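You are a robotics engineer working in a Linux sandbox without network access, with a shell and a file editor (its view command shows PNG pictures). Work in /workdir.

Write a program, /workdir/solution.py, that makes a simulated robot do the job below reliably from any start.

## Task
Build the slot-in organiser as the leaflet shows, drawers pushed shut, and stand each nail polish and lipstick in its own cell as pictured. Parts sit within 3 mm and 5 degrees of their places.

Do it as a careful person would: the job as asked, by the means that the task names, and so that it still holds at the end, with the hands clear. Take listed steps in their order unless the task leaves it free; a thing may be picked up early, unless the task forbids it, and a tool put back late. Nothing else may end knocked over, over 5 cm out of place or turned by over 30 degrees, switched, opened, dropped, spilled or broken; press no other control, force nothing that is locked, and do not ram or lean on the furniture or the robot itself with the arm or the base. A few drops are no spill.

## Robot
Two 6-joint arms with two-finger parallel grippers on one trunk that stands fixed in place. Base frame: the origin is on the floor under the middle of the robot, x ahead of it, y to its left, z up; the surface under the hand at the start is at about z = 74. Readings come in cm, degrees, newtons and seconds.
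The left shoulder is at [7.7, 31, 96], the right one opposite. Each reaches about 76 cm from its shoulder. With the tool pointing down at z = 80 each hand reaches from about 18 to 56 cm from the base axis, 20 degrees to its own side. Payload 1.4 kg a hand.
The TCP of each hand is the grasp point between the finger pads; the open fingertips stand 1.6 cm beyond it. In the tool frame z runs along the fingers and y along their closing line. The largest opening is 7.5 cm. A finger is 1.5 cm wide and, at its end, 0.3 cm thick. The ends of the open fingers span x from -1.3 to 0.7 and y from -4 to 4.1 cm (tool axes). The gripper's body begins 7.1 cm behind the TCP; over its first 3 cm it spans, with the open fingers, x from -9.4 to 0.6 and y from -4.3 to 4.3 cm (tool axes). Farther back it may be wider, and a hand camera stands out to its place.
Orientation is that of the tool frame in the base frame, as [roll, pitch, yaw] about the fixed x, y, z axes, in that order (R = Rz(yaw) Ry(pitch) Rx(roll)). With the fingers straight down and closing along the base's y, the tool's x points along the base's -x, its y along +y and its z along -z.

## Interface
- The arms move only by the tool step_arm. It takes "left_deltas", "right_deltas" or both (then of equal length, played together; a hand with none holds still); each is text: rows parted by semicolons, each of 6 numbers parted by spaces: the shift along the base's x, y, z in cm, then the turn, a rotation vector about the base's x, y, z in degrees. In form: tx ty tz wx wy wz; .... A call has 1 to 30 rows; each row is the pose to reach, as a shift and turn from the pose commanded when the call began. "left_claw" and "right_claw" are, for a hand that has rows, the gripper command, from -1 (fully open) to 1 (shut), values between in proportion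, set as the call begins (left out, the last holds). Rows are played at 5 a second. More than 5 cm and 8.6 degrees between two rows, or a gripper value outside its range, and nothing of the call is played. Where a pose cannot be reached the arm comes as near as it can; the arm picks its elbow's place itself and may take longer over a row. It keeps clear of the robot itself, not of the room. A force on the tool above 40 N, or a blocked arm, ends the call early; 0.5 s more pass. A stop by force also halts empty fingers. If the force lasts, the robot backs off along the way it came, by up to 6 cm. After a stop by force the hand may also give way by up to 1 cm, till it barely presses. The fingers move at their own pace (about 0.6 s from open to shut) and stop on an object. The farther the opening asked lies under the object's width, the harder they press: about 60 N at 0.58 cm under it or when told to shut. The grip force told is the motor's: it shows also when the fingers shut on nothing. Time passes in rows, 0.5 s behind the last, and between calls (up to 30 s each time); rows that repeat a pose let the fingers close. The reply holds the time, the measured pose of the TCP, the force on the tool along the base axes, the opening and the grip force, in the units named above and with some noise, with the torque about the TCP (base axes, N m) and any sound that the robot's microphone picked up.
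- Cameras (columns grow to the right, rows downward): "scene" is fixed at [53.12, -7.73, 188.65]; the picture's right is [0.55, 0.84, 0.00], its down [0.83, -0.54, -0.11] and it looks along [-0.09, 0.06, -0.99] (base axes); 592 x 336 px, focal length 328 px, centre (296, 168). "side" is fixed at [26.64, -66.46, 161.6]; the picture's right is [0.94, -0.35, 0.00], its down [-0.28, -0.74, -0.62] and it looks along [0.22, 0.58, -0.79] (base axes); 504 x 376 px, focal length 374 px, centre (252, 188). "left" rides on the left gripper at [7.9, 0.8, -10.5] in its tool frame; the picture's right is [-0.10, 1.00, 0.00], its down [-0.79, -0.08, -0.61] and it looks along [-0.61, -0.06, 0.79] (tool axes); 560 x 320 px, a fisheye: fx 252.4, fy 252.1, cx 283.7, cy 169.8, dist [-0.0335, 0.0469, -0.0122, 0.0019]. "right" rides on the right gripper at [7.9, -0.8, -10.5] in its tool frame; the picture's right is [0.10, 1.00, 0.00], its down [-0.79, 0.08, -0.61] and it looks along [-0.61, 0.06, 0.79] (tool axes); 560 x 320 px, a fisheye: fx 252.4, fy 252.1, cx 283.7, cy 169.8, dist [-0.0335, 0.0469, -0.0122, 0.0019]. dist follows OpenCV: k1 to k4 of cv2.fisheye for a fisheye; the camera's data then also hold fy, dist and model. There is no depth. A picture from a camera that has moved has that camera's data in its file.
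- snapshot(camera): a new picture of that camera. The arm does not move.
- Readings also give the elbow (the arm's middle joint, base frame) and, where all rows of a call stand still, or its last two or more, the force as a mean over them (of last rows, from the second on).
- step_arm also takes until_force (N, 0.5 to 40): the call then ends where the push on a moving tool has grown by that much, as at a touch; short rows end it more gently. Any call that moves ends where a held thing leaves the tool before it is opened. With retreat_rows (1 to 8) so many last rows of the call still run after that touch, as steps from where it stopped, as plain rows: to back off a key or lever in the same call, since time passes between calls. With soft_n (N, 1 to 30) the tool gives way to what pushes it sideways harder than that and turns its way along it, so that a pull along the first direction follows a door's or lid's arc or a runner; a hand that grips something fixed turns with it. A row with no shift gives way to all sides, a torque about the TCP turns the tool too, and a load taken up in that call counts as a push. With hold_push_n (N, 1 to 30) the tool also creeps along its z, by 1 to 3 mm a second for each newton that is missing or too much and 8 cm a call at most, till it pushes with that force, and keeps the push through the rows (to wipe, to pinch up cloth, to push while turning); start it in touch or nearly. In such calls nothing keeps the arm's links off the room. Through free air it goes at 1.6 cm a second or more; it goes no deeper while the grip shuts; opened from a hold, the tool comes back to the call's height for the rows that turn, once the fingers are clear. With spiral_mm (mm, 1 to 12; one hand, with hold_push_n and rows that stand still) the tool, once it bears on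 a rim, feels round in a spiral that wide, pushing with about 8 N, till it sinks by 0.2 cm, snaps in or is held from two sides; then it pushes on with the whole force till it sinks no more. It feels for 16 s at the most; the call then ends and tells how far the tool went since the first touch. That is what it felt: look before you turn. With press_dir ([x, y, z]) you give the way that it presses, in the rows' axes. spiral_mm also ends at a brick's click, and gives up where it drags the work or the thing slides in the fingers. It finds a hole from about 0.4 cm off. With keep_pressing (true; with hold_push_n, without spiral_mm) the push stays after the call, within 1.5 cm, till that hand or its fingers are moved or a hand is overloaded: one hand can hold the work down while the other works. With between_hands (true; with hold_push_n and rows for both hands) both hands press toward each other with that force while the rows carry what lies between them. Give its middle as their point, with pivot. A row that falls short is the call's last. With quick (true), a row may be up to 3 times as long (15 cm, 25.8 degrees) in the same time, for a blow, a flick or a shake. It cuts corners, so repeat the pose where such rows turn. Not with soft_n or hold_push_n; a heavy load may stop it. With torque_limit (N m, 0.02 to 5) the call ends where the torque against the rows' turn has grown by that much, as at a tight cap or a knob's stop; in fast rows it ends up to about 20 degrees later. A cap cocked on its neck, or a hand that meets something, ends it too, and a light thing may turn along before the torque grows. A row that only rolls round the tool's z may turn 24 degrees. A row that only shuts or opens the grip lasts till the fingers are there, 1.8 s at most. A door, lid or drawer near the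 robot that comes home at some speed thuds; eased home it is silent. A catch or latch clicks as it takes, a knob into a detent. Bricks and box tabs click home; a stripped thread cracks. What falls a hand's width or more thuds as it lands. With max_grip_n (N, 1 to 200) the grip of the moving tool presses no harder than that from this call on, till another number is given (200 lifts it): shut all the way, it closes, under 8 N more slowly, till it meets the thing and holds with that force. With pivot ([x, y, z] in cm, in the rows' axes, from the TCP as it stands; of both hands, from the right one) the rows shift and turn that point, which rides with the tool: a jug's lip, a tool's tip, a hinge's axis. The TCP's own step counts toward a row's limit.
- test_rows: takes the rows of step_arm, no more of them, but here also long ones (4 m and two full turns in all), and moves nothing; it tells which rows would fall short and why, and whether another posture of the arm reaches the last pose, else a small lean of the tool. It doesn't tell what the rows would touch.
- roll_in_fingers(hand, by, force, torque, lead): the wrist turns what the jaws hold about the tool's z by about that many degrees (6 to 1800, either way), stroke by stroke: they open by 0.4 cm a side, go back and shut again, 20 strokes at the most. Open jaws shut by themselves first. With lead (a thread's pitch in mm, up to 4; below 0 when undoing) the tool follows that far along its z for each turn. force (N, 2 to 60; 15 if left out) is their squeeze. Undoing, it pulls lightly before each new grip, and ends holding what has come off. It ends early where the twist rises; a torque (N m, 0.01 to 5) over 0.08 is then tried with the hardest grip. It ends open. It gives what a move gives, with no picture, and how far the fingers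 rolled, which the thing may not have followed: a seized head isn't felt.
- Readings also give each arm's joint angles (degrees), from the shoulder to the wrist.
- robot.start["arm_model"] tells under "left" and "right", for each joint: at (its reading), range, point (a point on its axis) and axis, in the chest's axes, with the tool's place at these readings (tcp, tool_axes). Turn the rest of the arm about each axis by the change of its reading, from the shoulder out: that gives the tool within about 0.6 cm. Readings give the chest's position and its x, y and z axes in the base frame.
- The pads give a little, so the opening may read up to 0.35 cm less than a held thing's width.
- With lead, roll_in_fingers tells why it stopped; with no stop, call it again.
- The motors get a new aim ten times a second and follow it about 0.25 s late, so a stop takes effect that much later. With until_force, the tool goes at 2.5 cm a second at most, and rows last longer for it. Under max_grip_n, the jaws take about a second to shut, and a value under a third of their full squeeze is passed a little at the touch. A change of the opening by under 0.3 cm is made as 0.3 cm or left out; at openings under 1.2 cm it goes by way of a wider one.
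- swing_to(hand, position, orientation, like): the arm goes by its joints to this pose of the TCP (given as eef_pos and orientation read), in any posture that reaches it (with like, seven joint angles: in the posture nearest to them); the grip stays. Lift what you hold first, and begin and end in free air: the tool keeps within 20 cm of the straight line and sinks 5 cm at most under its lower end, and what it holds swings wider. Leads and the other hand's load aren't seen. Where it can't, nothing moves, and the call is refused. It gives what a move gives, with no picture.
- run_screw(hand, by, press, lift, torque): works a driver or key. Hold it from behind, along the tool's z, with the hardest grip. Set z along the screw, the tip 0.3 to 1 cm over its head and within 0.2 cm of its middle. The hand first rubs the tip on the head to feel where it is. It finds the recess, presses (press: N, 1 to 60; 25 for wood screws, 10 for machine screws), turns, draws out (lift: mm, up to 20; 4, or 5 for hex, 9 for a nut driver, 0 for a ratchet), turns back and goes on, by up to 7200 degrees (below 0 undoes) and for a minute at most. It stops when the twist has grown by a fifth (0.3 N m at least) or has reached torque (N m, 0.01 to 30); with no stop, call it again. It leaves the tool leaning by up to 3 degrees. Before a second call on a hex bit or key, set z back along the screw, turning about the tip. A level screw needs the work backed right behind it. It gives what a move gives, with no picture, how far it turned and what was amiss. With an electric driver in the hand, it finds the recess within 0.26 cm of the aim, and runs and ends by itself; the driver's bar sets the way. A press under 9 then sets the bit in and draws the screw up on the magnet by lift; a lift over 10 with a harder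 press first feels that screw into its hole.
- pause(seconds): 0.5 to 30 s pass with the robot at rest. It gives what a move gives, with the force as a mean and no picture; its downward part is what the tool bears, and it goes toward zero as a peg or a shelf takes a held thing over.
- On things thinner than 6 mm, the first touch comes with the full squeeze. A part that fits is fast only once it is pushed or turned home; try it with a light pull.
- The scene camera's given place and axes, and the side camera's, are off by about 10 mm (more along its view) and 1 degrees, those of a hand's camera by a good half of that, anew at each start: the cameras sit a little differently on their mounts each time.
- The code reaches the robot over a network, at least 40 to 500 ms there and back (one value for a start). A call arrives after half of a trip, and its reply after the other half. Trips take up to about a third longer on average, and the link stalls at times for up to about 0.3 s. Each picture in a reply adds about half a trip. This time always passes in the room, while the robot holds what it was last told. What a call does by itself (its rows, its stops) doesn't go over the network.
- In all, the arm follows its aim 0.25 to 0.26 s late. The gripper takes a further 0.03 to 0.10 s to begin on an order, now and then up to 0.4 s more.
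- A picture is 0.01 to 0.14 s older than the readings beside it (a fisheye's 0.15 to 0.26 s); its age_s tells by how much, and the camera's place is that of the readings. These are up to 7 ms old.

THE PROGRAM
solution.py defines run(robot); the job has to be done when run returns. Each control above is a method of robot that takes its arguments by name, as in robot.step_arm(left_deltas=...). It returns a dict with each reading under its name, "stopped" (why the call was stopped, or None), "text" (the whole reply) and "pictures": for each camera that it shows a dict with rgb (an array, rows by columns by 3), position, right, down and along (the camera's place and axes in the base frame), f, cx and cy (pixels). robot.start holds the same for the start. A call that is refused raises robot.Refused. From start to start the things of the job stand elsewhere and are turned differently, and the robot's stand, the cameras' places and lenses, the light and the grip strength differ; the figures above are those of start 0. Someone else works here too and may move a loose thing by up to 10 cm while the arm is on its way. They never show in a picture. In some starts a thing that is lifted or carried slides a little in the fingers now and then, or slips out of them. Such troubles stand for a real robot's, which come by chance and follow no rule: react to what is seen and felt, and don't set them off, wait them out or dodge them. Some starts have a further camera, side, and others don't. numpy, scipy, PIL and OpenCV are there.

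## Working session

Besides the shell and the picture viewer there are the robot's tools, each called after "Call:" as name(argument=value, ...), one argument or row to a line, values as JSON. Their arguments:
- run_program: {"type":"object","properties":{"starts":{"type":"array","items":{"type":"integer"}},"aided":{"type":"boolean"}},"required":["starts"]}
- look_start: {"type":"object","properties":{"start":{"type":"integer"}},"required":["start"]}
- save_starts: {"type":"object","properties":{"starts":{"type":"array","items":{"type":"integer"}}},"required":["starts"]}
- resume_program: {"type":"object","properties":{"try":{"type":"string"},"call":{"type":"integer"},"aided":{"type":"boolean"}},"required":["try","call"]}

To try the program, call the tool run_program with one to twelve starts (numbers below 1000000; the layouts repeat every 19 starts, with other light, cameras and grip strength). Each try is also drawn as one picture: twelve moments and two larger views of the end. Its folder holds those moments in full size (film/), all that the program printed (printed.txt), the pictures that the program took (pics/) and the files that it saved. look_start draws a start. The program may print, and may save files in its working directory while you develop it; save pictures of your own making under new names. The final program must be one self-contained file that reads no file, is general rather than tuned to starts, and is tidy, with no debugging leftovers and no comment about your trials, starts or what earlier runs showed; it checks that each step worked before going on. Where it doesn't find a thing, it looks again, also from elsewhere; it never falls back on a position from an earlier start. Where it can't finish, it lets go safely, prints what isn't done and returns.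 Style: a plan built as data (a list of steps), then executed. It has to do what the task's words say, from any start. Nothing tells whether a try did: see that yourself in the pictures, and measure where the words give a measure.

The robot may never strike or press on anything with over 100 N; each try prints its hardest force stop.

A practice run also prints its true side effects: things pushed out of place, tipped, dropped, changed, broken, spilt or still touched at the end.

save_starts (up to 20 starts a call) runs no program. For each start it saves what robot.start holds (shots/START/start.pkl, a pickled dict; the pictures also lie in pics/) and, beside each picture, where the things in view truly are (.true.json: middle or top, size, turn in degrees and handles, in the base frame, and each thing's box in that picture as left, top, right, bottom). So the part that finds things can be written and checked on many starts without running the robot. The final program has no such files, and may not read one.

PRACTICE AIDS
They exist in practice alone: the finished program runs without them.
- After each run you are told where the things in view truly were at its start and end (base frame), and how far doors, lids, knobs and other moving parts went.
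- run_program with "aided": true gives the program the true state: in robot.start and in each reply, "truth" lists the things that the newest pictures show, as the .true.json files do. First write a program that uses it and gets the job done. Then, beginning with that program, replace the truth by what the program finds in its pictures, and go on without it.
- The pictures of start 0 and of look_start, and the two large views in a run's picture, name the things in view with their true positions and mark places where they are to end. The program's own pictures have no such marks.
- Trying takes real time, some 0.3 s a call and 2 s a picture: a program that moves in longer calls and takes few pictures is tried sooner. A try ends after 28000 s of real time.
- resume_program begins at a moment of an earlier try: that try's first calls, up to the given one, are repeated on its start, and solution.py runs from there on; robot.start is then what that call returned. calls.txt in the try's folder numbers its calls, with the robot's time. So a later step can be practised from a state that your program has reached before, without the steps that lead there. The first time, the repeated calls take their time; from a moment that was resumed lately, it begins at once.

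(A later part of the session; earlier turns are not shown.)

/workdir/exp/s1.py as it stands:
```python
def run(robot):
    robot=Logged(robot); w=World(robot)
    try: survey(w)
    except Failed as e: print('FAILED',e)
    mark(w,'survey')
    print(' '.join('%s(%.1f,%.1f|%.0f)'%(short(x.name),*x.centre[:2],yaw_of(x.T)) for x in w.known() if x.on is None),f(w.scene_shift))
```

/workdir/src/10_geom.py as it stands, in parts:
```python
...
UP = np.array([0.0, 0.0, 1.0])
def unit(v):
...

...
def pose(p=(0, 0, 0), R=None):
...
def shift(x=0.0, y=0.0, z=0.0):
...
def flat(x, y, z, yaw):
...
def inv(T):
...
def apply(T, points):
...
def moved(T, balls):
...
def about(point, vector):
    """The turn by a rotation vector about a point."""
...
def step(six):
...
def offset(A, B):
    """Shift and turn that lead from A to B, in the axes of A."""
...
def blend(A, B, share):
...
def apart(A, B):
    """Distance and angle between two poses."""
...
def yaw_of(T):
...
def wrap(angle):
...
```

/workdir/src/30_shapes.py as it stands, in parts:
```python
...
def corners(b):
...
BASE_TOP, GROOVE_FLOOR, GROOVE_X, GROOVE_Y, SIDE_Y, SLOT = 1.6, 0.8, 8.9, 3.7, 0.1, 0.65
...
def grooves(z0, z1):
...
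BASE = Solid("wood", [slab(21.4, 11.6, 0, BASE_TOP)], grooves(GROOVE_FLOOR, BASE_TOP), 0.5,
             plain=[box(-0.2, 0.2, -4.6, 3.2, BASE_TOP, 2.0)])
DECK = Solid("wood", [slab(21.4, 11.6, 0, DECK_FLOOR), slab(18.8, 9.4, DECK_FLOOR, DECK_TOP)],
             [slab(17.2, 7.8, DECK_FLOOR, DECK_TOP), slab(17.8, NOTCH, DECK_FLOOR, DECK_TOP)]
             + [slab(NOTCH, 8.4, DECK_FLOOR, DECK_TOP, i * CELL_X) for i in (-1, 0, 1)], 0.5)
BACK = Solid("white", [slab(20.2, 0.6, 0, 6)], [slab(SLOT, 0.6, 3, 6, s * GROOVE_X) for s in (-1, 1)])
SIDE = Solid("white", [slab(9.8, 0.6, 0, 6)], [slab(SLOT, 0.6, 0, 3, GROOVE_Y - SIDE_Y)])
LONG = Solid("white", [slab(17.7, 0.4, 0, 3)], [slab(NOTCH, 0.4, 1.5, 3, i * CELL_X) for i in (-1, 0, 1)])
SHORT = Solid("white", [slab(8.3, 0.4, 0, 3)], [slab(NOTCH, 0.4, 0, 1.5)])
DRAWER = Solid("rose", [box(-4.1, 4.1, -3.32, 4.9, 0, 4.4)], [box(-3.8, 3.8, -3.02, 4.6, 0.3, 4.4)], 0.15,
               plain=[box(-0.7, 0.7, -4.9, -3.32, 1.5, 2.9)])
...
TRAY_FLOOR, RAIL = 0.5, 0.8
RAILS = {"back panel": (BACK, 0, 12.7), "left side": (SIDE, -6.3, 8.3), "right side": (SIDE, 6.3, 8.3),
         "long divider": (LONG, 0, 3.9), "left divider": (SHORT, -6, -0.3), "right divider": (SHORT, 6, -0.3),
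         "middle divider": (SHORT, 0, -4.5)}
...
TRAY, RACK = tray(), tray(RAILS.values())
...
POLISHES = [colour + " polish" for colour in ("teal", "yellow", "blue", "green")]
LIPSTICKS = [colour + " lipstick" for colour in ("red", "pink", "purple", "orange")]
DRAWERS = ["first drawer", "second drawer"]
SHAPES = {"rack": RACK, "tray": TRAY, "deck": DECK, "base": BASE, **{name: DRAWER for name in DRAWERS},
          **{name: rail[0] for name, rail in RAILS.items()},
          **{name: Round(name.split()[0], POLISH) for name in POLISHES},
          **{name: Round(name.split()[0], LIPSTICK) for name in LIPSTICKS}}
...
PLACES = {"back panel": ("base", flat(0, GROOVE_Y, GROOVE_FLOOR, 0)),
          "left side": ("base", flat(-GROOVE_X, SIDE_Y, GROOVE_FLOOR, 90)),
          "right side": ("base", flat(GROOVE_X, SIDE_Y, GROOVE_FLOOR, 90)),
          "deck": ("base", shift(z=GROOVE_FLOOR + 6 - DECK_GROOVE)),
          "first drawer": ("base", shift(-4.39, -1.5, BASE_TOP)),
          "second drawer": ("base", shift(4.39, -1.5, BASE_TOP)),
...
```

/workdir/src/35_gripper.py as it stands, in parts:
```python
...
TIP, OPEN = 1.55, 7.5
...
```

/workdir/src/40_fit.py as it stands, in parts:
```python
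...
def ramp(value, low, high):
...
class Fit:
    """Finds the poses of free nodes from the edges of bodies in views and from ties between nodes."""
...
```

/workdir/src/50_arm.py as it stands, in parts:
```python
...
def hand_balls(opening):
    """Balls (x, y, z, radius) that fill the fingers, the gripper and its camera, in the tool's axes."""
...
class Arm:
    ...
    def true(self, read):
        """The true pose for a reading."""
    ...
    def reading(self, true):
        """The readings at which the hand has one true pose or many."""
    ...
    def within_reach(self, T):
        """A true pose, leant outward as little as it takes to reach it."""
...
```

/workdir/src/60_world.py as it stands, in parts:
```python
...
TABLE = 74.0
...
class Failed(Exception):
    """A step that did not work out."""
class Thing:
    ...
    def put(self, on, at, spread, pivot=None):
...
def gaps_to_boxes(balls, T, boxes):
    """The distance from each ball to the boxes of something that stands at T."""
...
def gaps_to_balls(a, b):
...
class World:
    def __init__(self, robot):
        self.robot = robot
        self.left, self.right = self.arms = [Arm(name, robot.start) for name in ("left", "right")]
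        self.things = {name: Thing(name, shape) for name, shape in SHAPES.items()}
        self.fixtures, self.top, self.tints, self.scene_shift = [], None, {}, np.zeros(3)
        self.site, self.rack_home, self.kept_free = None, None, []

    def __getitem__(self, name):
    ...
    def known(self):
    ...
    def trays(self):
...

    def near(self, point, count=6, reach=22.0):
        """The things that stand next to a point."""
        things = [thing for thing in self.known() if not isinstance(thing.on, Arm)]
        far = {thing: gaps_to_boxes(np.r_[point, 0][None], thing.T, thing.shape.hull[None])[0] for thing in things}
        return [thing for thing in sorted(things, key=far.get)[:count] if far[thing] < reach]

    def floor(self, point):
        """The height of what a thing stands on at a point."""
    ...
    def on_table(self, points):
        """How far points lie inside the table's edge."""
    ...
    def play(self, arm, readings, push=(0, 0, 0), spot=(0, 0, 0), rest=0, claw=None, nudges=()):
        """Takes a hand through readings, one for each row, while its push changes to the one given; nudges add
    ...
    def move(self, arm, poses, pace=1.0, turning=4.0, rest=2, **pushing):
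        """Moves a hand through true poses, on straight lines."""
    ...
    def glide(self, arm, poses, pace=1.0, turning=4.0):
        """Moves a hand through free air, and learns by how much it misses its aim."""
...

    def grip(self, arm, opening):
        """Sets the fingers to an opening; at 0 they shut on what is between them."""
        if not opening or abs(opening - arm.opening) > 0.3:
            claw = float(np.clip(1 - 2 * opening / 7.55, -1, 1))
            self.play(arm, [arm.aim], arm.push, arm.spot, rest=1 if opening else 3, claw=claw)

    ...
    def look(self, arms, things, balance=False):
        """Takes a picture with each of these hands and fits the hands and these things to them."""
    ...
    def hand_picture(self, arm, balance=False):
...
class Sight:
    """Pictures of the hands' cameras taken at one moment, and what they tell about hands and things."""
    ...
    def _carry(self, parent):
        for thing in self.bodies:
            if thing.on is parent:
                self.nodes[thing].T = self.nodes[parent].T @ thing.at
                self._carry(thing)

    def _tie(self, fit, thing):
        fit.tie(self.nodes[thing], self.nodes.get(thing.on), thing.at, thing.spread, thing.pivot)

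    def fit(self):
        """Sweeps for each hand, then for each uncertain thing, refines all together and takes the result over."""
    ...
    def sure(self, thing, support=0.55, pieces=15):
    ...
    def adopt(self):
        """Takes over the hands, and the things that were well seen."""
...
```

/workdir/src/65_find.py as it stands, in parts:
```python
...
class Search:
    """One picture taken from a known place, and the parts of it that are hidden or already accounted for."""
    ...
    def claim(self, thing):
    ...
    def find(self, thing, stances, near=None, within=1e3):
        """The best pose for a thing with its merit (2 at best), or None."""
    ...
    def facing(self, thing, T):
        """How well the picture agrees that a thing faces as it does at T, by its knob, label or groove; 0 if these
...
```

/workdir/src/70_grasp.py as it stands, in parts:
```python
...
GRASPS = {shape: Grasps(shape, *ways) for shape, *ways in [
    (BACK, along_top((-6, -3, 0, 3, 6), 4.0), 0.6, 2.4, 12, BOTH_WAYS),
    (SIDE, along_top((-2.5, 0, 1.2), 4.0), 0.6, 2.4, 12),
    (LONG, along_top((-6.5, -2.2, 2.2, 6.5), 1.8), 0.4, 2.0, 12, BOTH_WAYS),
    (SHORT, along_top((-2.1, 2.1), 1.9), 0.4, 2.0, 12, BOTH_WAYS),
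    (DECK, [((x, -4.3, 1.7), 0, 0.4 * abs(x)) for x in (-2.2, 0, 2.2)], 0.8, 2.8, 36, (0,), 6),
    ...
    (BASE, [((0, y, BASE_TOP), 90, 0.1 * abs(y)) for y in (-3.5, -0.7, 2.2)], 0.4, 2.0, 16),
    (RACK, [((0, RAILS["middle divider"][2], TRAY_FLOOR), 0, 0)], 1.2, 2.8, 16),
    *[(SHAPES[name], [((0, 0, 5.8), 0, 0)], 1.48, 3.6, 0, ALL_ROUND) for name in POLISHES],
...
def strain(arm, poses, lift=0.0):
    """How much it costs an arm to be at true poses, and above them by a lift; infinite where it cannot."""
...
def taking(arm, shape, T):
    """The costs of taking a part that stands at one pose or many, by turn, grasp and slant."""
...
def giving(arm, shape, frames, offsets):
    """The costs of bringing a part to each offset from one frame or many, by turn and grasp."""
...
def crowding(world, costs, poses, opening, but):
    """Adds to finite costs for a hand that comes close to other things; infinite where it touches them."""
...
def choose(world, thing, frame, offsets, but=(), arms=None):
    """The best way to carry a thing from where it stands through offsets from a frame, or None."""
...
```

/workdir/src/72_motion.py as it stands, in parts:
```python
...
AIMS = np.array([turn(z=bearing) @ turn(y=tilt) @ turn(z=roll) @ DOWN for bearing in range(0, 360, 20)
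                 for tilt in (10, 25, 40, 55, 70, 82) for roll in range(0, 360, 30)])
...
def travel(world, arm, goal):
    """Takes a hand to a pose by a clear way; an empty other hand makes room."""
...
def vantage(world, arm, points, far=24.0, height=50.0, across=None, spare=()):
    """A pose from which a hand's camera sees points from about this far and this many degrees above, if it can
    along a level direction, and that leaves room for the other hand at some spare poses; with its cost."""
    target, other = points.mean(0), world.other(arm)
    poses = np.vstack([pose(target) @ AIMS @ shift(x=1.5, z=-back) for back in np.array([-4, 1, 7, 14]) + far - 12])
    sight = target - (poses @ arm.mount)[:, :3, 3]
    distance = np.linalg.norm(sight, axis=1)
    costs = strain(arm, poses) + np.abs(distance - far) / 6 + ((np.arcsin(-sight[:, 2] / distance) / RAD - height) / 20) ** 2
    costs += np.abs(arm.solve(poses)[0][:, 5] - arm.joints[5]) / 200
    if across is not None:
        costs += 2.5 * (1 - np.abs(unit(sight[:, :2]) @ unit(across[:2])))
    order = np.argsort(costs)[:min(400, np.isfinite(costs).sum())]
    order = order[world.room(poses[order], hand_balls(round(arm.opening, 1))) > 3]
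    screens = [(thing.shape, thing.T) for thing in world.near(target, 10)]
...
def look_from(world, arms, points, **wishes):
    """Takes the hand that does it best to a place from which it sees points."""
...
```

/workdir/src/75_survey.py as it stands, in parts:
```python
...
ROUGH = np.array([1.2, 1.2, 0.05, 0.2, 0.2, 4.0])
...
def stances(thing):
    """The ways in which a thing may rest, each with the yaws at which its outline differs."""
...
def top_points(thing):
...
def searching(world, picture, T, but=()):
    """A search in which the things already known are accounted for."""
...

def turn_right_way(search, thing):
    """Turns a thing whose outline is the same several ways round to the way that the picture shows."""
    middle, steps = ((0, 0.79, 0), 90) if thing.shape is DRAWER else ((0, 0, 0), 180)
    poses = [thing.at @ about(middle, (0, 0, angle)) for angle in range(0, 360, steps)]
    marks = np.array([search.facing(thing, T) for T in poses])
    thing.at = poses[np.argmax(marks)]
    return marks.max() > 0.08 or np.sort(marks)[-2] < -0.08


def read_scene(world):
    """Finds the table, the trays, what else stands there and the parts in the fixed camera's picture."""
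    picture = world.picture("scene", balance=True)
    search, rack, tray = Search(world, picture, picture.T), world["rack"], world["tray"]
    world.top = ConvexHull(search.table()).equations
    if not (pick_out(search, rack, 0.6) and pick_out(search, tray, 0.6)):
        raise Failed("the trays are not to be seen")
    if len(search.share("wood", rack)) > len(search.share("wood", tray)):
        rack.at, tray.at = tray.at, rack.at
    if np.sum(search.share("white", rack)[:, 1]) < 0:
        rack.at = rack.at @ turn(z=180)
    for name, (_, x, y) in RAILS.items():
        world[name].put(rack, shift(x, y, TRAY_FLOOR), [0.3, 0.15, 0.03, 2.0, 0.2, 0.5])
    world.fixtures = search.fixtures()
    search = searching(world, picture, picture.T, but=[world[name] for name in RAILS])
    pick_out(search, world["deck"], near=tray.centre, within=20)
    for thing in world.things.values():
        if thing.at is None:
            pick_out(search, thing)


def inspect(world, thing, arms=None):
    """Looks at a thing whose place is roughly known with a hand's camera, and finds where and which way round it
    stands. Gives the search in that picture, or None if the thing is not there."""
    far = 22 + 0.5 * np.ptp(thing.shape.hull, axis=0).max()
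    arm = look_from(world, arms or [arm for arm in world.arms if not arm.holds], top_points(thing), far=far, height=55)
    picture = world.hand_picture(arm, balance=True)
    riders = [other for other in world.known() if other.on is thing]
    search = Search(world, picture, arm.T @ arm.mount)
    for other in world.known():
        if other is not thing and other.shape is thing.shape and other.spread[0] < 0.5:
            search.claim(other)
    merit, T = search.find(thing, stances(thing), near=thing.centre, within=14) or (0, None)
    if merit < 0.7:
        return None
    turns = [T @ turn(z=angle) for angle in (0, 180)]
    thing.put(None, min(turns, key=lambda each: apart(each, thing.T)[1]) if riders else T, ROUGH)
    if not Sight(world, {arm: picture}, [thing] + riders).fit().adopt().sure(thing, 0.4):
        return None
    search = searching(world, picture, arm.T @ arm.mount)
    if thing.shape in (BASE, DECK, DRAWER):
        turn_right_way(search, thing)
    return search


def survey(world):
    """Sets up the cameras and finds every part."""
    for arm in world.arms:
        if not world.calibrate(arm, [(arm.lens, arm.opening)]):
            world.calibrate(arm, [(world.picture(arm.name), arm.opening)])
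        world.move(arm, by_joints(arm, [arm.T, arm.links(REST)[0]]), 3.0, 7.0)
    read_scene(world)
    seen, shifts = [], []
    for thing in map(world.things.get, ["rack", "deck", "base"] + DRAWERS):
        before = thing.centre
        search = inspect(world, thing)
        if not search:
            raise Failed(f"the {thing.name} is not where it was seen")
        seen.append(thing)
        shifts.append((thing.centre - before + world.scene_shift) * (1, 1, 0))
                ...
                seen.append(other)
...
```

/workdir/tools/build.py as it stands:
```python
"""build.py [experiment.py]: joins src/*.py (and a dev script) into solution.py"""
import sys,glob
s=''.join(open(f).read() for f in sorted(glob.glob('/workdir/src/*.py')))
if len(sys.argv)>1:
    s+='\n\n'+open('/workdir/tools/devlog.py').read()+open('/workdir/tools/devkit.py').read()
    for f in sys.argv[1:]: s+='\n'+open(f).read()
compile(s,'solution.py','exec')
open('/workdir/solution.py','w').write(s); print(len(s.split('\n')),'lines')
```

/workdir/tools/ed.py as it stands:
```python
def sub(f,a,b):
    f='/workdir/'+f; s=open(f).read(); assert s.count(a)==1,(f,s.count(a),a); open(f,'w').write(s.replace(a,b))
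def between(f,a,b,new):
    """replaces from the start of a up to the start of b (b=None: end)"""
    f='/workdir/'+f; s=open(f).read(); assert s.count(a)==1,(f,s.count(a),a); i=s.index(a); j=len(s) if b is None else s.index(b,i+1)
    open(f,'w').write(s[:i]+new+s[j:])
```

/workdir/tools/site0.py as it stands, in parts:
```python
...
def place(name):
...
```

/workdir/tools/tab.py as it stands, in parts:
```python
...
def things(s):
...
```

View /workdir/v/a.png

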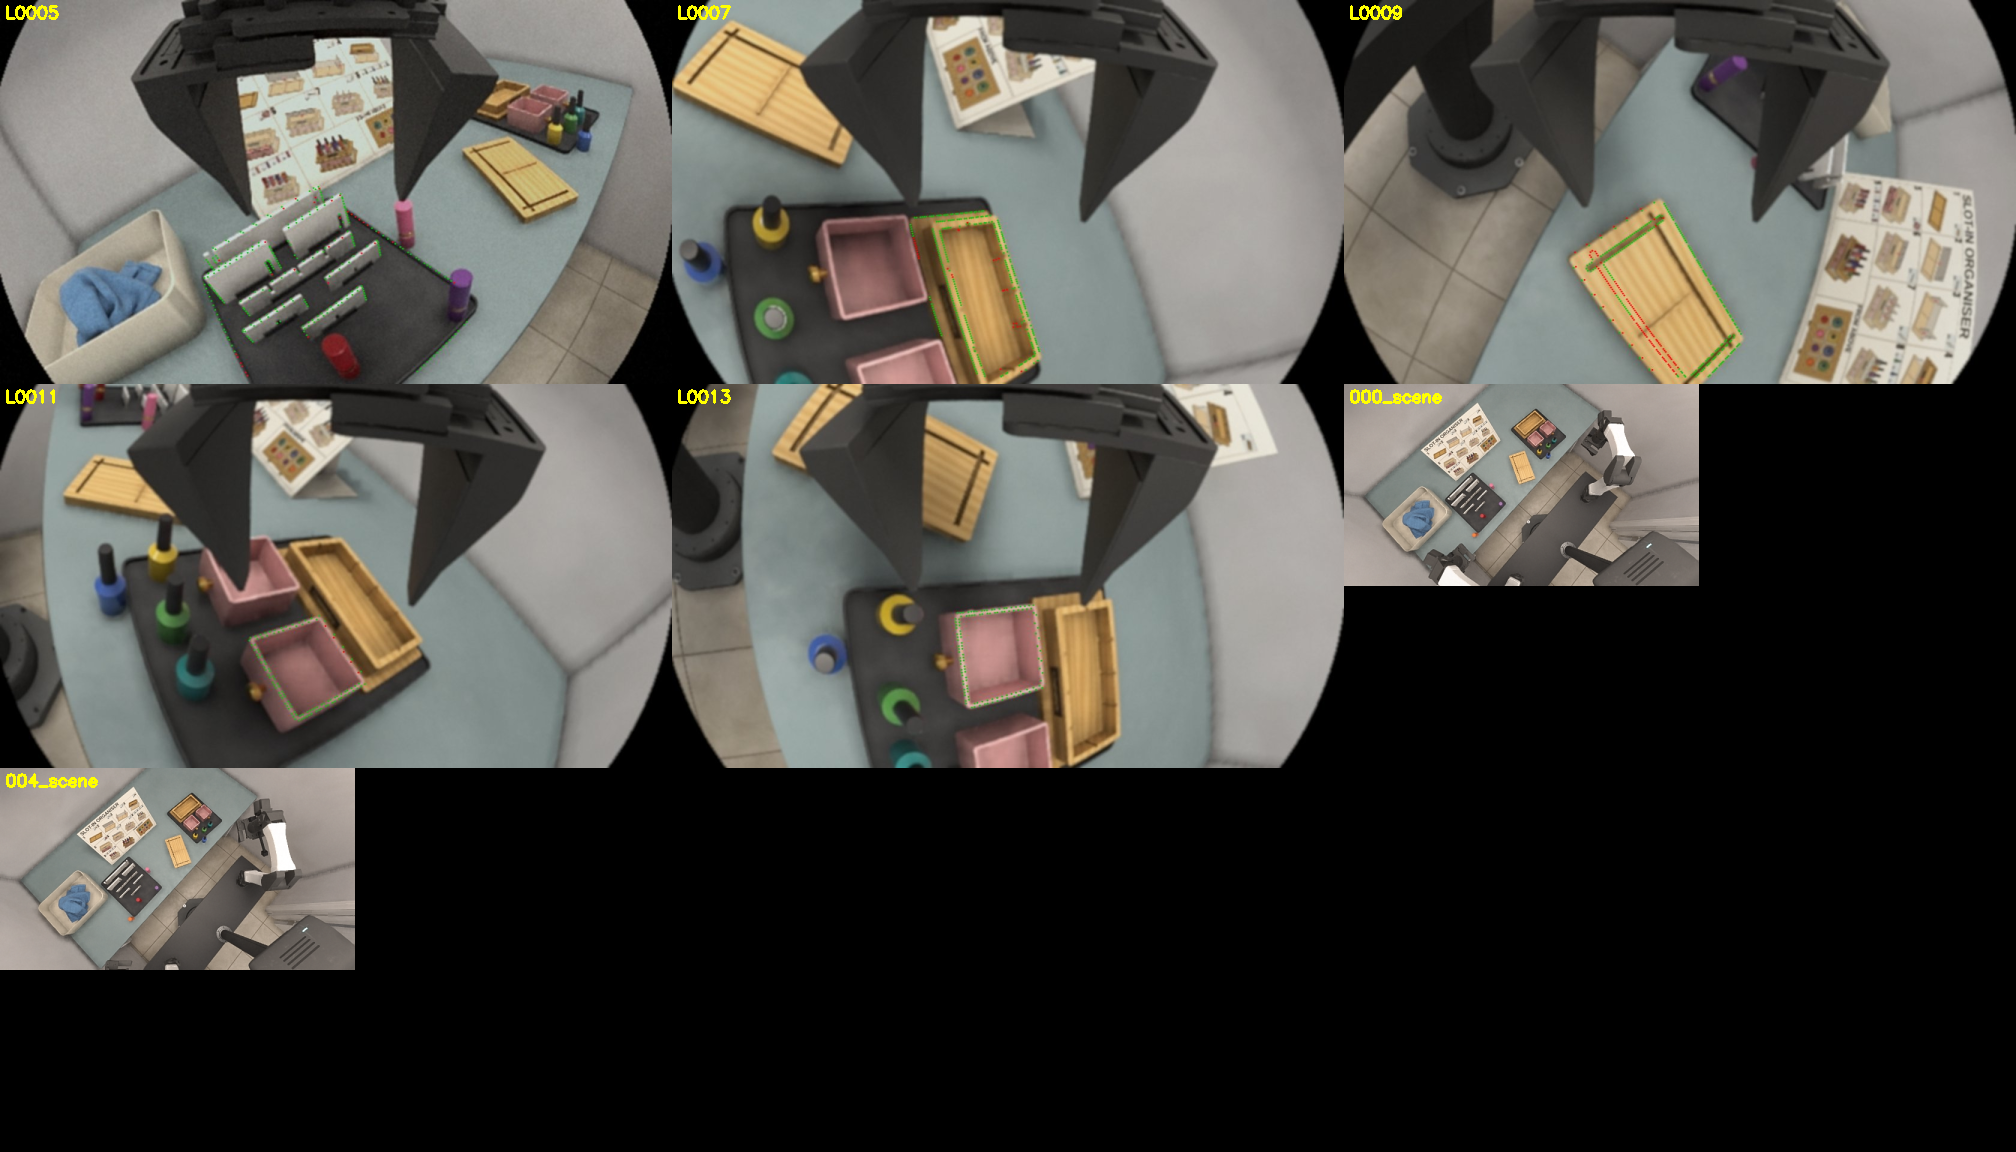

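```bash
cd /workdir && python3 - <<'EOF'
import sys; sys.path.insert(0,'/workdir/tools')
from ed import *
sub('src/72_motion.py','''    poses = np.vstack([pose(target) @ AIMS @ shift(x=1.5, z=-back) for back in np.array([-4, 1, 7, 14]) + far - 12])
''','''    poses = np.vstack([pose(target) @ AIMS @ shift(0.45 * d - 7.9, 0, 10.5 - 0.89 * d) for d in far + np.array([-3, 2, 8, 15])])
''')
sub('src/60_world.py','''                self._carry(thing)
        self.last = fit = Fit()
''','''                self._carry(thing)
        return self.settle()

    def settle(self):
        self.last = fit = Fit()
''')
sub('src/60_world.py','''        self.site, self.rack_home, self.kept_free = None, None, []
''','''        self.site, self.rack_home, self.rack_near, self.kept_free = None, None, None, np.zeros((0, 4))
''')
sub('src/60_world.py','''    def near(self''','''    def small(self):
        """The bottles and drawers that stand about."""
        return [thing for thing in self.known() if thing.on is None and thing.name in POLISHES + LIPSTICKS + DRAWERS]

    def near(self''')
sub('src/60_world.py','''    def grip(self''','''    def relax(self, arm):
        """Lets a hand stay where it has got to, without pushing."""
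        self.play(arm, [blend(arm.aim, arm.read, share) for share in (0.5, 1)], rest=1)

    def grip(self''')
between('src/75_survey.py','def turn_right_way','def read_scene','''def alike(thing, T):
    """The poses at which a thing has the same outline as at T."""
    middle, steps = ((0, 0.79, 0), 90) if thing.shape is DRAWER else ((0, 0, 0), 180)
    return [T @ about(middle, (0, 0, angle)) for angle in range(0, 360, steps)]


''')
between('src/75_survey.py','def inspect','def survey','''def inspect(world, thing, height=52):
    """Looks at a thing whose place is roughly known with a hand's camera, and finds where and which way round it
    stands. Gives the search in that picture, or None if the thing does not show there."""
    far, before = 22 + 0.4 * np.ptp(thing.shape.hull, axis=0).max(), thing.at
    arm = look_from(world, [arm for arm in world.arms if not arm.holds], top_points(thing), far=far, height=height,
                    across=thing.T[:3, 1] if thing.shape is DECK else None)
    picture, riders = world.hand_picture(arm, balance=True), [other for other in world.known() if other.on is thing]
    search = Search(world, picture, arm.T @ arm.mount)
    for other in world.known():
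        if other is not thing and other.shape is thing.shape:
            search.claim(other)
    merit, T = search.find(thing, stances(thing), near=thing.centre, within=14) or (0, None)
    if merit < 0.7:
        return None
    thing.put(None, min(alike(thing, T), key=lambda each: apart(each, before)[1]), ROUGH)
    sight = Sight(world, {arm: picture}, [thing] + riders).fit()
    if thing.shape in (BASE, DECK, DRAWER) and not riders:
        search, poses = Search(world, picture, sight.views[arm].T), alike(thing, sight.nodes[thing].T)
        marks = np.array([search.facing(thing, T) for T in poses])
        if marks.max() < 0.08 and np.sort(marks)[-2] > -0.08:
            thing.at = before
            return None
        sight.nodes[thing].T = thing.at = poses[np.argmax(marks)]
    earlier = min(alike(thing, before), key=lambda each: apart(each, thing.at)[1])
    if (np.array(apart(earlier, thing.at)) < (5, 10)).all():
        thing.put(None, earlier, ROUGH / (1, 1, 1, 1, 1, 4))
    if not sight.settle().settle().adopt().sure(thing):
        thing.at = before
        return None
    return searching(world, picture, arm.T @ arm.mount)


''')
sub('src/75_survey.py','''        search = inspect(world, thing)
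''','''        search = inspect(world, thing) or inspect(world, thing, 35) or inspect(world, thing, 70)
''')
EOF
cat > src/80_strokes.py <<'EOF'


# ----------------------------------------------------------------------------------------------
# How each part is worked into its place. Poses, pushes (N) and spots are in the axes of that place.
# ----------------------------------------------------------------------------------------------

# The part goes to a pose and pushes there at one of its spots, while it is shaken by so much along and about its
# axes; afterwards that spot has to lie under a height. The first stroke of each list is in free air.
Stroke = collections.namedtuple("Stroke", "at push spot rows shake under",
                                defaults=((0, 0, 0), (0, 0, 0), 5, (0, 0, 0, 0, 0, 0), np.inf))


def back_panel_strokes(end, face):
    """A lower corner finds the groove, slides to its end, and the rest of the edge follows it down."""
    corner = np.array([10.1 * end, 0.3 * face, 0])
    tilted, pitched = about(corner, (-6 * face, 4 * end, 0)), about(corner, (0, 4 * end, 0))
    return [Stroke(shift(-0.45 * end, -0.3 * face, 1.5) @ tilted),
            Stroke(shift(-0.45 * end, -0.3 * face, 0.7) @ tilted, (0, 0, -1.2), corner),
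            Stroke(shift(-0.45 * end, 0.15 * face, 0.4) @ tilted, (0, 1.2 * face, -1.2), corner, 8),
            Stroke(shift(-0.2 * end, 0, 0.1) @ pitched, (1.0 * end, 0, -1.2), corner, 6, under=0.55),
            Stroke(shift(0.1 * end, 0, 0) @ about(corner, (0, 2.6 * end, 0)), (2.0 * end, 0, -1.5), corner, 6),
            Stroke(shift(0.1 * end, 0, 0), (2.0 * end, 0, -3), (0, 0, 0), 12, (0, 0, 0, 2, 0, 1)),
            Stroke(np.eye(4), (0, 0, -6), (0, 0, 0), 10, (0.2, 0, 0, 2, 0, 0.7))]


def side_panel_strokes(end, face):
    """The panel's body finds the back panel's slot, sinks to its floor, and slides forward till its own slot drops
    over the back panel."""
    joint = np.array([GROOVE_Y - SIDE_Y, 0, 0])
    edge = np.array([2.3, 0.3 * face, 0])
    rolled, pitched = about(edge, (-6 * face, 0, 0)), about(joint, (0, 4, 0))
    return [Stroke(shift(1.3, -0.3 * face, 6.7) @ rolled),
            Stroke(shift(1.3, -0.3 * face, 5.9) @ rolled, (0, 0, -1.2), edge),
            Stroke(shift(1.3, 0.15 * face, 5.7) @ rolled, (0, 1.2 * face, -1.2), edge, 8),
            Stroke(shift(1.3, 0, 5.2), (0, 0, -1.2), edge, 10, (0, 0.15, 0, 1.5, 0, 1), under=5.7),
            Stroke(shift(1.3, 0, 2.9) @ pitched, (0, 0, -1.2), edge, 8, under=3.5),
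            Stroke(shift(-0.15, 0, 2.7) @ pitched, (-1.2, 0, -1.2), joint, 10),
            Stroke(shift(0, 0, 2.2), (-0.5, 0, -1.2), joint, 20, (0.1, 0.25, 0, 1.5, 0, 0), under=2.7),
            Stroke(shift(0, 0, 0.6), (0, 0, -1.5), (0, 0, 0), 10, (0, 0, 0, 1.5, 1.5, 0)),
            Stroke(np.eye(4), (0, 0, -1.5), (0, 0, 0), 24, (0.2, 0, 0, 1.5, 1.5, 3.5)),
            Stroke(np.eye(4), (0, 0, -6), (0, 0, 0), 10, (0, 0, 0, 1, 1, 1))]


def deck_strokes(end, face):
    """The deck comes down on the panels and is shaken till their edges enter its grooves."""
    return [Stroke(shift(z=1.5)),
            Stroke(shift(z=0.4), (0, 0, -1.5)),
            Stroke(np.eye(4), (0, 0, -1.5), (0, 0, 0), 30, (0.3, 0.3, 0, 0, 0, 1.5)),
            Stroke(np.eye(4), (0, 0, -5), (0, 0, 0), 10, (0.1, 0.1, 0, 1, 1, 0.5))]


def long_divider_strokes(end, face):
    """One end dips into the well and finds its notch from inside; then the other end is shaken into its own."""
    tip = np.array([8.85 * end, 0, 0])
    pitched = about(tip, (0, 6 * end, 0))
    return [Stroke(shift(-0.8 * end, 0, 3.0) @ pitched),
            Stroke(shift(-0.8 * end, 0, 1.4) @ pitched),
            Stroke(shift(0.05 * end, 0, 1.4) @ pitched, (1.2 * end, 0, 0), tip + UP, 20, (0, 0.3, 0, 0, 0, 0)),
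            Stroke(shift(0.05 * end, 0, 1.4), (1.5 * end, 0, -1), tip, 24, (0, 0, 0, 0, 0, 2)),
            Stroke(np.eye(4), (0, 0, -1.5), (0, 0, 0), 10, (0, 0, 0, 2, 1, 0.5)),
            Stroke(np.eye(4), (0, 0, -5), (0, 0, 0), 6)]


def short_divider_strokes(end, face):
    """The divider's body finds the long divider's slot; one end dips and finds its notch, and the other follows."""
    edge, tip = np.array([0.9 * end, 0.2 * face, 0]), np.array([4.15 * end, 0, 0])
    rolled, pitched = about(edge, (-7 * face, 0, 0)), about(edge, (0, 8 * end, 0))
    return [Stroke(shift(-0.9 * end, -0.2 * face, 3.7) @ rolled),
            Stroke(shift(-0.9 * end, -0.2 * face, 2.9) @ rolled, (0, 0, -1.2), edge),
            Stroke(shift(-0.9 * end, 0.15 * face, 2.7) @ rolled, (0, 1.2 * face, -1.2), edge, 8),
            Stroke(shift(-0.9 * end, 0, 2.1) @ pitched, (0, 0, -1.2), edge, 10, (0, 0.15, 0, 1.5, 0, 1), under=2.7),
            Stroke(shift(0, 0, 2.1) @ pitched, (1.2 * end, 0, 0), tip + UP, 20, (0, 0, 0, 0, 0, 3)),
            Stroke(shift(0, 0, 1.3), (1.0 * end, 0, -1.2), (0, 0, 0), 14, (0, 0, 0, 1.5, 0, 1.5)),
            Stroke(shift(0, 0, 0.5), (0, 0, -1.2), (0, 0, 0), 16, (0.2, 0, 0, 1.5, 1.5, 0)),
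            Stroke(np.eye(4), (0, 0, -5), (0, 0, 0), 8, (0, 0, 0, 1, 1, 1))]


def drawer_strokes(end, face):
    """The drawer's rear edge is set on the base's lip, and the drawer slides in as far as the fingers allow."""
    heel = np.array([0, 4.9, 0])
    raised = about(heel, (6, 0, 0))
    return [Stroke(shift(0, -10.3, 0.7) @ raised),
            Stroke(shift(0, -9.0, 0.45) @ raised),
            Stroke(shift(0, -8.9, -0.05) @ raised, (0, 0, -0.8), heel),
            Stroke(shift(0, -8.6, -0.05), (0, 0.5, -0.8), heel),
            Stroke(shift(0, -7.4, -0.05), (0, 0.7, -0.5), heel, 18, (0.25, 0, 0, 0, 0, 0)),
            Stroke(shift(0, -3.2, 0), (0, 0.5, 0), heel, 14, (0, 0, 0, 0, 0, 1))]


def bottle_strokes(end, face):
    return [Stroke(shift(z=3.8)), Stroke(shift(z=0.3), rows=8), Stroke(np.eye(4), (0, 0, -1))]


STROKES = {BACK: back_panel_strokes, SIDE: side_panel_strokes, DECK: deck_strokes, LONG: long_divider_strokes,
           SHORT: short_divider_strokes, DRAWER: drawer_strokes,
           **{SHAPES[name]: bottle_strokes for name in POLISHES + LIPSTICKS}}


def stations(shape):
    """Where a part is, untilted, at the first and at the last of its strokes."""
    strokes = STROKES[shape](0, 0)
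    return [pose(strokes[0].at[:3, 3]), strokes[-1].at]


def place_on_base(name):
    parent, at = PLACES[name]
    return at if parent == "base" else place_on_base(parent) @ at
EOF
cat > src/82_handling.py <<'EOF'


# ----------------------------------------------------------------------------------------------
# Taking, dragging and setting down
# ----------------------------------------------------------------------------------------------

IN_HAND = np.array([0.4, 0.05, 0.4, 1.2, 4.0, 1.0])
STANDING = np.array([0.3, 0.3, 0.05, 0.2, 0.2, 2.0])
SEATED = np.array([0.03, 0.03, 0.03, 0.3, 0.1, 0.1])


class Lost(Failed):
    """A thing is not where it was taken to be."""

    def __init__(self, thing):
        super().__init__(f"the {thing.name} is not where it was")
        self.thing = thing


def company(world, *things):
    """These things, what carries them, and their neighbours."""
    group = list(things) + world.near(things[-1].centre, 7)
    for thing in group:
        if isinstance(thing.on, Thing):
            group.append(thing.on)
    return list(dict.fromkeys(group))


def behold(world, arms, *things):
    """Looks at things and their neighbours; the last of them has to show."""
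    sight = world.look(arms, company(world, *things)).adopt()
    if not sight.sure(things[-1], pieces=8):
        raise Lost(things[-1])
    return sight


def reach_for(world, arm, thing, grip, push=(0, 0, 0)):
    """Brings the open fingers round a thing, to a grip given in its axes, and shuts them."""
    ways = GRASPS[thing.shape]
    top = thing.shape.hull[1, 2] if thing.shape is not RACK else TRAY_FLOOR + 3 * (world["middle divider"].on is thing)
    depth = (max(top, 1.3) - apply(grip, TIP * UP)[2] + 0.5) / -grip[2, 2] + 0.3
    travel(world, arm, arm.within_reach(shift(z=1.5) @ thing.T @ grip @ shift(z=-depth - 2.5)))
    thing.spread = np.maximum(thing.spread, STANDING * (thing.on is None))
    behold(world, [arm], thing)
    world.grip(arm, ways.opening)
    for _ in range(3):
        world.glide(arm, [thing.T @ grip @ shift(z=-depth)])
        behold(world, [arm], thing)
        if apart(arm.T, thing.T @ grip @ shift(z=-depth))[0] < 0.6:
            break
    world.move(arm, [thing.T @ grip], 0.6, push=push, spot=TIP * UP)
    before = arm.T
    world.grip(arm, 0)
    if not -0.35 < arm.opening - ways.width < 0.35:
        world.grip(arm, ways.opening)
        world.move(arm, [arm.T @ shift(z=-depth - 1)])
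        raise Failed(f"the fingers did not shut on the {thing.name}")
    return before


def pick(world, thing, hold):
    """Takes a thing and lifts it clear of what it stood on."""
    arm, ways = hold.arm, GRASPS[thing.shape]
    grip = hold.take @ ways.taken[hold.index, hold.slant]
    miss = offset(thing.T @ grip, reach_for(world, arm, thing, grip)) * (1, 0, 1, 0, 1, 0)
    thing.put(arm, inv(ways.held[hold.index] @ step(miss)), IN_HAND, pose(ways.points[hold.index]))
    arm.holds = thing
    world.move(arm, [pose(0.9 * (thing.T[:3, 2] + UP)) @ arm.T], 0.5)


def let_go(world, arm, on, spread):
    """Opens the fingers round what they hold, which now rests on something, and draws them back."""
    thing, ways = arm.holds, GRASPS[arm.holds.shape]
    rests, arm.holds = thing.T, None
    thing.put(on, rests if on is None else inv(on.T) @ rests, spread)
    world.relax(arm)
    world.grip(arm, ways.width + 1.2)
    world.move(arm, [shift(z=0.7) @ arm.T @ shift(z=-3.3)], 0.8)


def parking_spots(world, thing):
    """Free places on the table for a thing, with their costs."""
    yaws = range(0, 360, 30) if thing.shape is DRAWER else [0]
    spots = np.array([(x, y, TABLE + 1) for x in np.arange(26, 60, 2.5) for y in np.arange(-66, 66, 2.5)])
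    size = 6.0 if thing.shape is DRAWER else 1.6
    balls = np.c_[spots, np.full(len(spots), size)]
    gap = np.min([gaps_to_boxes(balls, other.T, other.shape.hull[None]) + 2.5 * (other.shape in (TRAY, RACK))
                  for other in world.known() + world.fixtures if other is not thing], 0)
    gap = np.minimum(gap, gaps_to_balls(balls, world.kept_free) + 2.5) if len(world.kept_free) else gap
    free = (gap > 3.2) & (world.on_table(spots) > size + 2)
    costs = 12 / gap + 0.04 * np.linalg.norm(spots - thing.centre, axis=1)
    return (np.array([flat(x, y, TABLE, yaw) for x, y, _ in spots[free] for yaw in yaws]),
            np.repeat(costs[free], len(yaws)))


def park(world, thing):
    """Sets a bottle or a drawer down at a free place from which it can be taken to where it belongs."""
    ways, (spots, costs), lifted = GRASPS[thing.shape], parking_spots(world, thing), [shift(z=2), np.eye(4)]
    goal = world.site @ place_on_base(thing.name)
    there = {arm: giving(arm, thing.shape, spots, lifted).min(1) + ways.costs for arm in world.arms}
    now = np.min([(there[arm] + taking(arm, thing.shape, thing.T).min((0, 2))).min(1) for arm in world.arms], 0)
    later = np.min([(there[arm] + giving(arm, thing.shape, goal, stations(thing.shape)).min(0)).min(1)
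                    for arm in world.arms], 0)
    costs = costs + now + np.minimum(later, 8 + 0.2 * np.linalg.norm(spots[:, :3, 3] - goal[:3, 3], axis=1))
    for k in np.argsort(costs)[:min(8, np.isfinite(costs).sum())]:
        hold = choose(world, thing, spots[k], lifted)
        if hold:
            pick(world, thing, hold)
            return set_down(world, hold.arm, spots[k] @ hold.give)
    raise Failed(f"no free place for the {thing.name}")


def set_down(world, arm, T):
    thing = arm.holds
    travel(world, arm, shift(z=2) @ T @ inv(thing.at))
    world.look([arm], company(world, thing)).adopt()
    world.move(arm, [shift(z=0.4) @ T @ inv(thing.at)], 0.6)
    world.move(arm, [T @ inv(thing.at)], 0.15, push=-1.5 * UP)
    let_go(world, arm, None, ROUGH / 2)
    thing.at = flat(*thing.at[:2, 3], TABLE, yaw_of(thing.at))
    behold(world, [arm], thing)


def in_the_way(world, balls, margin=1.0):
    return [thing for thing in world.small() if gaps_to_boxes(balls, thing.T, thing.shape.hull[None]).min() < margin]


def clear(world, balls, but=()):
    """Parks the bottles and drawers that stand among some balls."""
    kept, world.kept_free = world.kept_free, np.vstack([world.kept_free, balls])
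    try:
        for thing in in_the_way(world, balls):
            if thing not in but:
                park(world, thing)
    finally:
        world.kept_free = kept


def glide_path(start, goal, via=None, long_way=False):
    """Poses on the table from one to another: straight, or by a point at which all the turning is done."""
    angle = wrap(yaw_of(goal) - yaw_of(start))
    angle -= long_way * math.copysign(360, angle)
    marks = [np.r_[start[:2, 3], 0], np.r_[goal[:2, 3], angle]]
    if via is not None:
        marks[1:1] = [np.r_[via, 0], np.r_[via, angle]]
    rows = [marks[0]]
    for a, b in zip(marks, marks[1:]):
        rows += list(np.linspace(a, b, math.ceil(np.linalg.norm((b - a) / (2.5, 2.5, 12))) + 1)[1:])
    return np.array([flat(x, y, TABLE, yaw_of(start) + yaw) for x, y, yaw in rows])


def drags(world, thing, path, crowded):
    """The cheapest series of grips that drag a thing along a path: their cost, and for each the arm, the grip and
    the poses."""
    ways, but = GRASPS[thing.shape], [thing, world["middle divider"]] + world.small()
    grips = ways.taken.reshape(-1, 4, 4)
    fixed = (ways.costs[:, None] + ways.slant_costs).ravel()
    poses = path[:, None] @ grips
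    costs = np.array([strain(arm, poses, 1.5) + fixed for arm in world.arms])
    if crowded:
        costs[costs > np.sort(costs, axis=2)[:, :, 150:151]] = np.inf
        costs = np.array([crowding(world, each, shift(z=0.9) @ poses, ways.opening, but) for each in costs])
    plans = {len(path) - 1: (0.0, [])}
    for first in reversed(range(len(path) - 1)):
        worst, plans[first] = np.maximum.accumulate(costs[:, first:], axis=1), (np.inf, [])
        for last in range(first + 1, len(path)):
            side, k = np.unravel_index(np.argmin(worst[:, last - first]), worst[:, 0].shape)
            cost = 3 + worst[side, last - first, k] + plans[last][0]
            if cost < plans[first][0]:
                plans[first] = (cost, [(world.arms[side], grips[k], path[first:last + 1])] + plans[last][1])
    return plans[0]


def drag(world, thing, arm, grip, path, pull):
    """Pinches a rib of a thing and slides it along a path, pulling with so many newtons."""
    riders = [other for other in world.small() if world.floor(other.centre) > TABLE and thing.shape is RACK
              and (np.abs(apply(inv(thing.T), other.centre)[:2]) < thing.shape.hull[1, :2]).all()]
    swept = [moved(T, thing.balls) for T in path]
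    hand = np.vstack([moved(T @ grip @ shift(z=-back), hand_balls(OPEN / 2)) for T in path for back in (0, 3)])
    first = len(hand) // len(path)
    clear(world, np.vstack(swept + [hand]), but=set(riders) - set(in_the_way(world, hand[:first], 0.5)))
    riders = [other for other in riders if other.T[2, 3] > TABLE + 0.25]
    reach_for(world, arm, thing, grip, push=-1.5 * UP)
    before, held = thing.T, inv(arm.T) @ thing.T
    way = pull * unit(path[-1][:3, 3] - path[0][:3, 3])
    try:
        world.move(arm, [T @ inv(held) for T in path[1:]], 0.9, 3.5, push=way - UP, spot=TIP * UP)
    finally:
        now = arm.T @ held
        thing.put(None, flat(*now[:2, 3], TABLE, yaw_of(now)), ROUGH / 2)
        for other in riders:
            other.put(None, thing.T @ inv(before) @ other.T, ROUGH / 2)
        world.relax(arm)
        world.grip(arm, GRASPS[thing.shape].opening)
        world.move(arm, [arm.within_reach(shift(z=1.5) @ arm.T @ shift(z=-4))])
    behold(world, [arm], thing)
EOF
cat > src/85_steps.py <<'EOF'


# ----------------------------------------------------------------------------------------------
# The steps of the job
# ----------------------------------------------------------------------------------------------

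# Room for the organiser, and in front of it for the drawers to go in.
WORK_ROOM = np.array([(x, y, 2, 3.0) for x in np.linspace(-10, 10, 7) for y in np.linspace(-15, 5, 7)])


def choose_site(world):
    """Decides where the organiser is to stand and how far the rack is to be drawn near, so that every part can be
    carried straight to its place."""
    base, rack = world["base"], world["rack"]
    pulls = np.arange(0, 18, 1.5)
    racks = np.array([rack.T @ shift(y=-pull) for pull in pulls])
    racks = racks[world.on_table(racks[:, :3, 3]) > 6]
    sites = np.array([flat(x, y, TABLE, yaw) for x in np.arange(33, 52, 1.5) for y in range(-28, 13, 2)
                      for yaw in range(-135, -44, 15)])
    rim = np.array([(x, y, 0.5, 0.1) for x in np.linspace(-10.7, 10.7, 7) for y in np.linspace(-5.8, 5.8, 4)])
    points = np.array([moved(T, rim) for T in sites])
    gap = np.min([gaps_to_boxes(points.reshape(-1, 4), T, hull[None]).reshape(len(sites), -1).min(1) for T, hull in
                  [(racks[-1], RACK.hull)] + [(other.T, other.shape.hull) for other in world.trays() + world.fixtures]], 0)
    free = (gap > 1.5) & (world.on_table(points).min(1) > 1.5)
    sites, costs = sites[free], 4 / gap[free] + np.where(pulls[:len(racks)], 2 + 0.2 * pulls[:len(racks)], 0)[:, None]
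    costs = costs + [0.7 * len(in_the_way(world, moved(T, WORK_ROOM))) for T in sites]
    for name in ["deck", *RAILS, *DRAWERS]:
        thing, ways = world[name], []
        starts = racks @ thing.at if thing.on is rack else thing.T[None]
        for arm in world.arms:
            take = taking(arm, thing.shape, starts).min((1, 3)) + GRASPS[thing.shape].costs
            give = giving(arm, thing.shape, sites @ place_on_base(name), stations(thing.shape)).min(1)
            ways.append(((np.minimum(take, 6) if name in DRAWERS else take)[:, None] + give).min(-1))
        costs = costs + np.minimum(*ways)
    if not np.isfinite(costs).any():
        raise Failed("there is no place for the organiser that the hands can reach")
    near, site = np.unravel_index(np.argmin(costs), costs.shape)
    world.site, world.rack_home, world.rack_near = sites[site], rack.T, racks[near]
    swept = [moved(T, rack.balls) for T in racks[:near + 1]]
    world.kept_free = np.vstack([moved(world.site, WORK_ROOM)] + swept)


def slide(world, thing, goal, pull, vias=(None,)):
    """Drags a thing over the table to a goal."""
    fixed = [thing] + world.small() + [other for other in world.known() if other.on is thing]
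    for _ in range(5):
        if (np.array(apart(thing.T, goal)) < (1.5, 6)).all():
            return
        paths = [glide_path(thing.T, goal, via, long_way) for via in vias for long_way in (False, True)[:len(vias)]]
        rooms = [world.room(shift(z=0.2) @ path, thing.balls + (0, 0, 0.5, 0), fixed) for path in paths]
        ranked = [(drags(world, thing, path, False)[0] + 0.1 * len(path) + 0.7 * len(in_the_way(
            world, np.vstack([moved(T, thing.balls) for T in path]))), k)
                  for k, (path, room) in enumerate(zip(paths, rooms)) if room.min() > min(0.6, room[0] - 0.2)]
        plans = (drags(world, thing, paths[k], True) for _, k in sorted(ranked)[:6])
        plan = next((plan for cost, plan in plans if np.isfinite(cost)), None)
        if not plan:
            raise Failed(f"the {thing.name} cannot be dragged to its place")
        drag(world, thing, *plan[0], pull)
    raise Failed(f"the {thing.name} does not follow the hand")


def set_base(world, base):
    """Drags the base to the site, and clears the room round it."""
    x, y = world.site[:2, 3]
    vias = [None, base.T[:2, 3]] + [(x + dx, y + dy) for dx in (0, 3, 7) for dy in (-5, 0, 5)]
    slide(world, base, world.site, 1.2, vias)
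    world.site = base.T
    clear(world, moved(base.T, WORK_ROOM))


def draw_near(world, rack):
    slide(world, rack, world.rack_near, 3.0)


def put_back(world, rack):
    slide(world, rack, world.rack_home, 3.0)


def seat_of(world, thing):
    parent, at = PLACES[thing.name]
    return world[parent].T @ at


def fetch(world, thing):
    """Takes a thing in a grasp that also serves at its place; what hinders that is moved first."""
    for _ in range(4):
        hold = choose(world, thing, seat_of(world, thing), stations(thing.shape))
        if hold:
            return pick(world, thing, hold)
        hold = choose(world, thing, seat_of(world, thing), stations(thing.shape), but=world.small())
        if hold:
            ways = GRASPS[thing.shape]
            poses = [thing.T @ hold.take @ ways.taken[hold.index, hold.slant],
                     seat_of(world, thing) @ hold.give @ ways.held[hold.index]]
            clear(world, np.vstack([moved(T, hand_balls(ways.opening)) for T in poses]), but=[thing])
        elif thing in world.small():
            park(world, thing)
        else:
            break
    raise Failed(f"the {thing.name} cannot be carried to its place")


def best_strokes(world, arm, thing):
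    """The strokes and the turn of the held part that suit the arm and leave the most room."""
    ways, seat, choices = GRASPS[thing.shape], seat_of(world, thing), []
    signs = itertools.product((1, -1), repeat=2) if isinstance(thing.shape, Solid) else [(1, 1)]
    for (end, face), turned in itertools.product(signs, ways.turns):
        strokes = STROKES[thing.shape](end, face)
        poses = np.array([seat @ stroke.at @ turned @ inv(thing.at) for stroke in strokes])
        cost = crowding(world, strain(arm, poses), poses, ways.width + 1.2, [thing]).max()
        lever = np.linalg.norm(apply(turned, thing.pivot[:3, 3])[:2] - np.array(strokes[2].spot)[:2])
        choices.append((cost + 0.05 * lever, strokes, turned))
    cost, strokes, turned = min(choices, key=lambda choice: choice[0])
    if not np.isfinite(cost):
        raise Failed(f"the {thing.name} is held in a way that does not reach its place")
    return strokes, turned


def work_in(world, arm, seat, turned, stroke):
    """Plays one stroke."""
    thing, shake, push = arm.holds, np.array(stroke.shake, float), np.array(stroke.push, float)
    to_tool = turned @ inv(thing.at)
    start = inv(seat) @ arm.true(arm.aim) @ inv(to_tool)
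    rows = np.arange(1, stroke.rows + 1)
    lead = stroke.rows if not shake.any() else max(4, stroke.rows // 2)
    swings = shake * np.sin(2 * math.pi * rows[:, None] / (11, 9, 5, 5, 6, 12)) * ramp(stroke.rows - rows, 0, 2)[:, None]
    poses = [blend(start, stroke.at, min(1, row / lead)) @ about(stroke.spot, swing[3:]) @ pose(swing[:3])
             for row, swing in zip(rows, swings)]
    nudges = 0.5 * np.linalg.norm(push) * unit(np.diff(swings[:, :3], axis=0, prepend=0).round(3))
    world.play(arm, [arm.reading(seat @ T @ to_tool) for T in poses], seat[:3, :3] @ push,
               apply(inv(to_tool), stroke.spot), rest=1, nudges=nudges @ seat[:3, :3].T)
    if apply(inv(seat) @ thing.T @ inv(turned), stroke.spot)[2] > stroke.under:
        raise Failed(f"the {thing.name} did not sink in")


def watch(world, arm, thing, spare):
    """Brings the other hand's camera to bear on the held part and its place, if there is room for it."""
    other, across = world.other(arm), seat_of(world, thing)[:3, 1 if thing.shape is not DRAWER else 0]
    points = np.vstack([top_points(thing), apply(seat_of(world, thing), corners(thing.shape.hull)[1::2] + 0.1 * UP)])
    try:
        return [arm, look_from(world, [other], points, far=24, height=40, across=across, spare=spare)]
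    except Failed:
        return [arm]


def fit_in(world, thing):
    """Fetches a part, works it into its place and lets go of it there."""
    parent, base = world[PLACES[thing.name][0]], world["base"]
    if not isinstance(thing.on, Arm):
        fetch(world, thing)
    arm = thing.on
    strokes, turned = best_strokes(world, arm, thing)

    def wanted(stroke):
        return seat_of(world, thing) @ stroke.at @ turned @ inv(thing.at)

    travel(world, arm, arm.within_reach(shift(z=0.8) @ wanted(strokes[0])))
    eyes = watch(world, arm, thing, [wanted(strokes[-1])])
    base.spread = np.maximum(base.spread, STANDING)
    behold(world, eyes, thing, parent)
    for _ in range(3):
        world.glide(arm, [wanted(strokes[0])], 0.5, 2)
        behold(world, eyes, thing, parent)
        if (np.array(apart(wanted(strokes[0]), arm.T)) < (0.25, 1.5)).all():
            break
    seat = seat_of(world, thing)
    try:
        for stroke in strokes[1:]:
            work_in(world, arm, seat, turned, stroke)
        base.spread = np.maximum(base.spread, STANDING)
        behold(world, eyes, thing, parent)
        miss = offset(seat_of(world, thing) @ strokes[-1].at @ turned, thing.T)
        if np.abs(miss / SITS[thing.shape]).max() > 1:
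            raise Failed(f"the {thing.name} did not go home")
    except Failed:
        if arm.holds:
            world.relax(arm)
            world.move(arm, [pose(seat[:3, :3] @ (strokes[0].at[:3, 3] - (inv(seat) @ thing.T)[:3, 3]) * (1, 1, 1)) @ arm.T], 0.5)
        raise
    let_go(world, arm, parent, SEATED)
    thing.at = PLACES[thing.name][1] @ strokes[-1].at @ turned


SITS = collections.defaultdict(lambda: np.array([0.3, 0.3, 0.2, 4, 2, 3]), {DRAWER: np.array([0.3, 1, 0.3, 4, 4, 4])},
                               ) | {SHAPES[name]: np.array([0.5, 0.5, 0.4, 6, 6, 360]) for name in POLISHES + LIPSTICKS}
EOF
python3 tools/build.py exp/s1.py
```

```text
2252 lines
```

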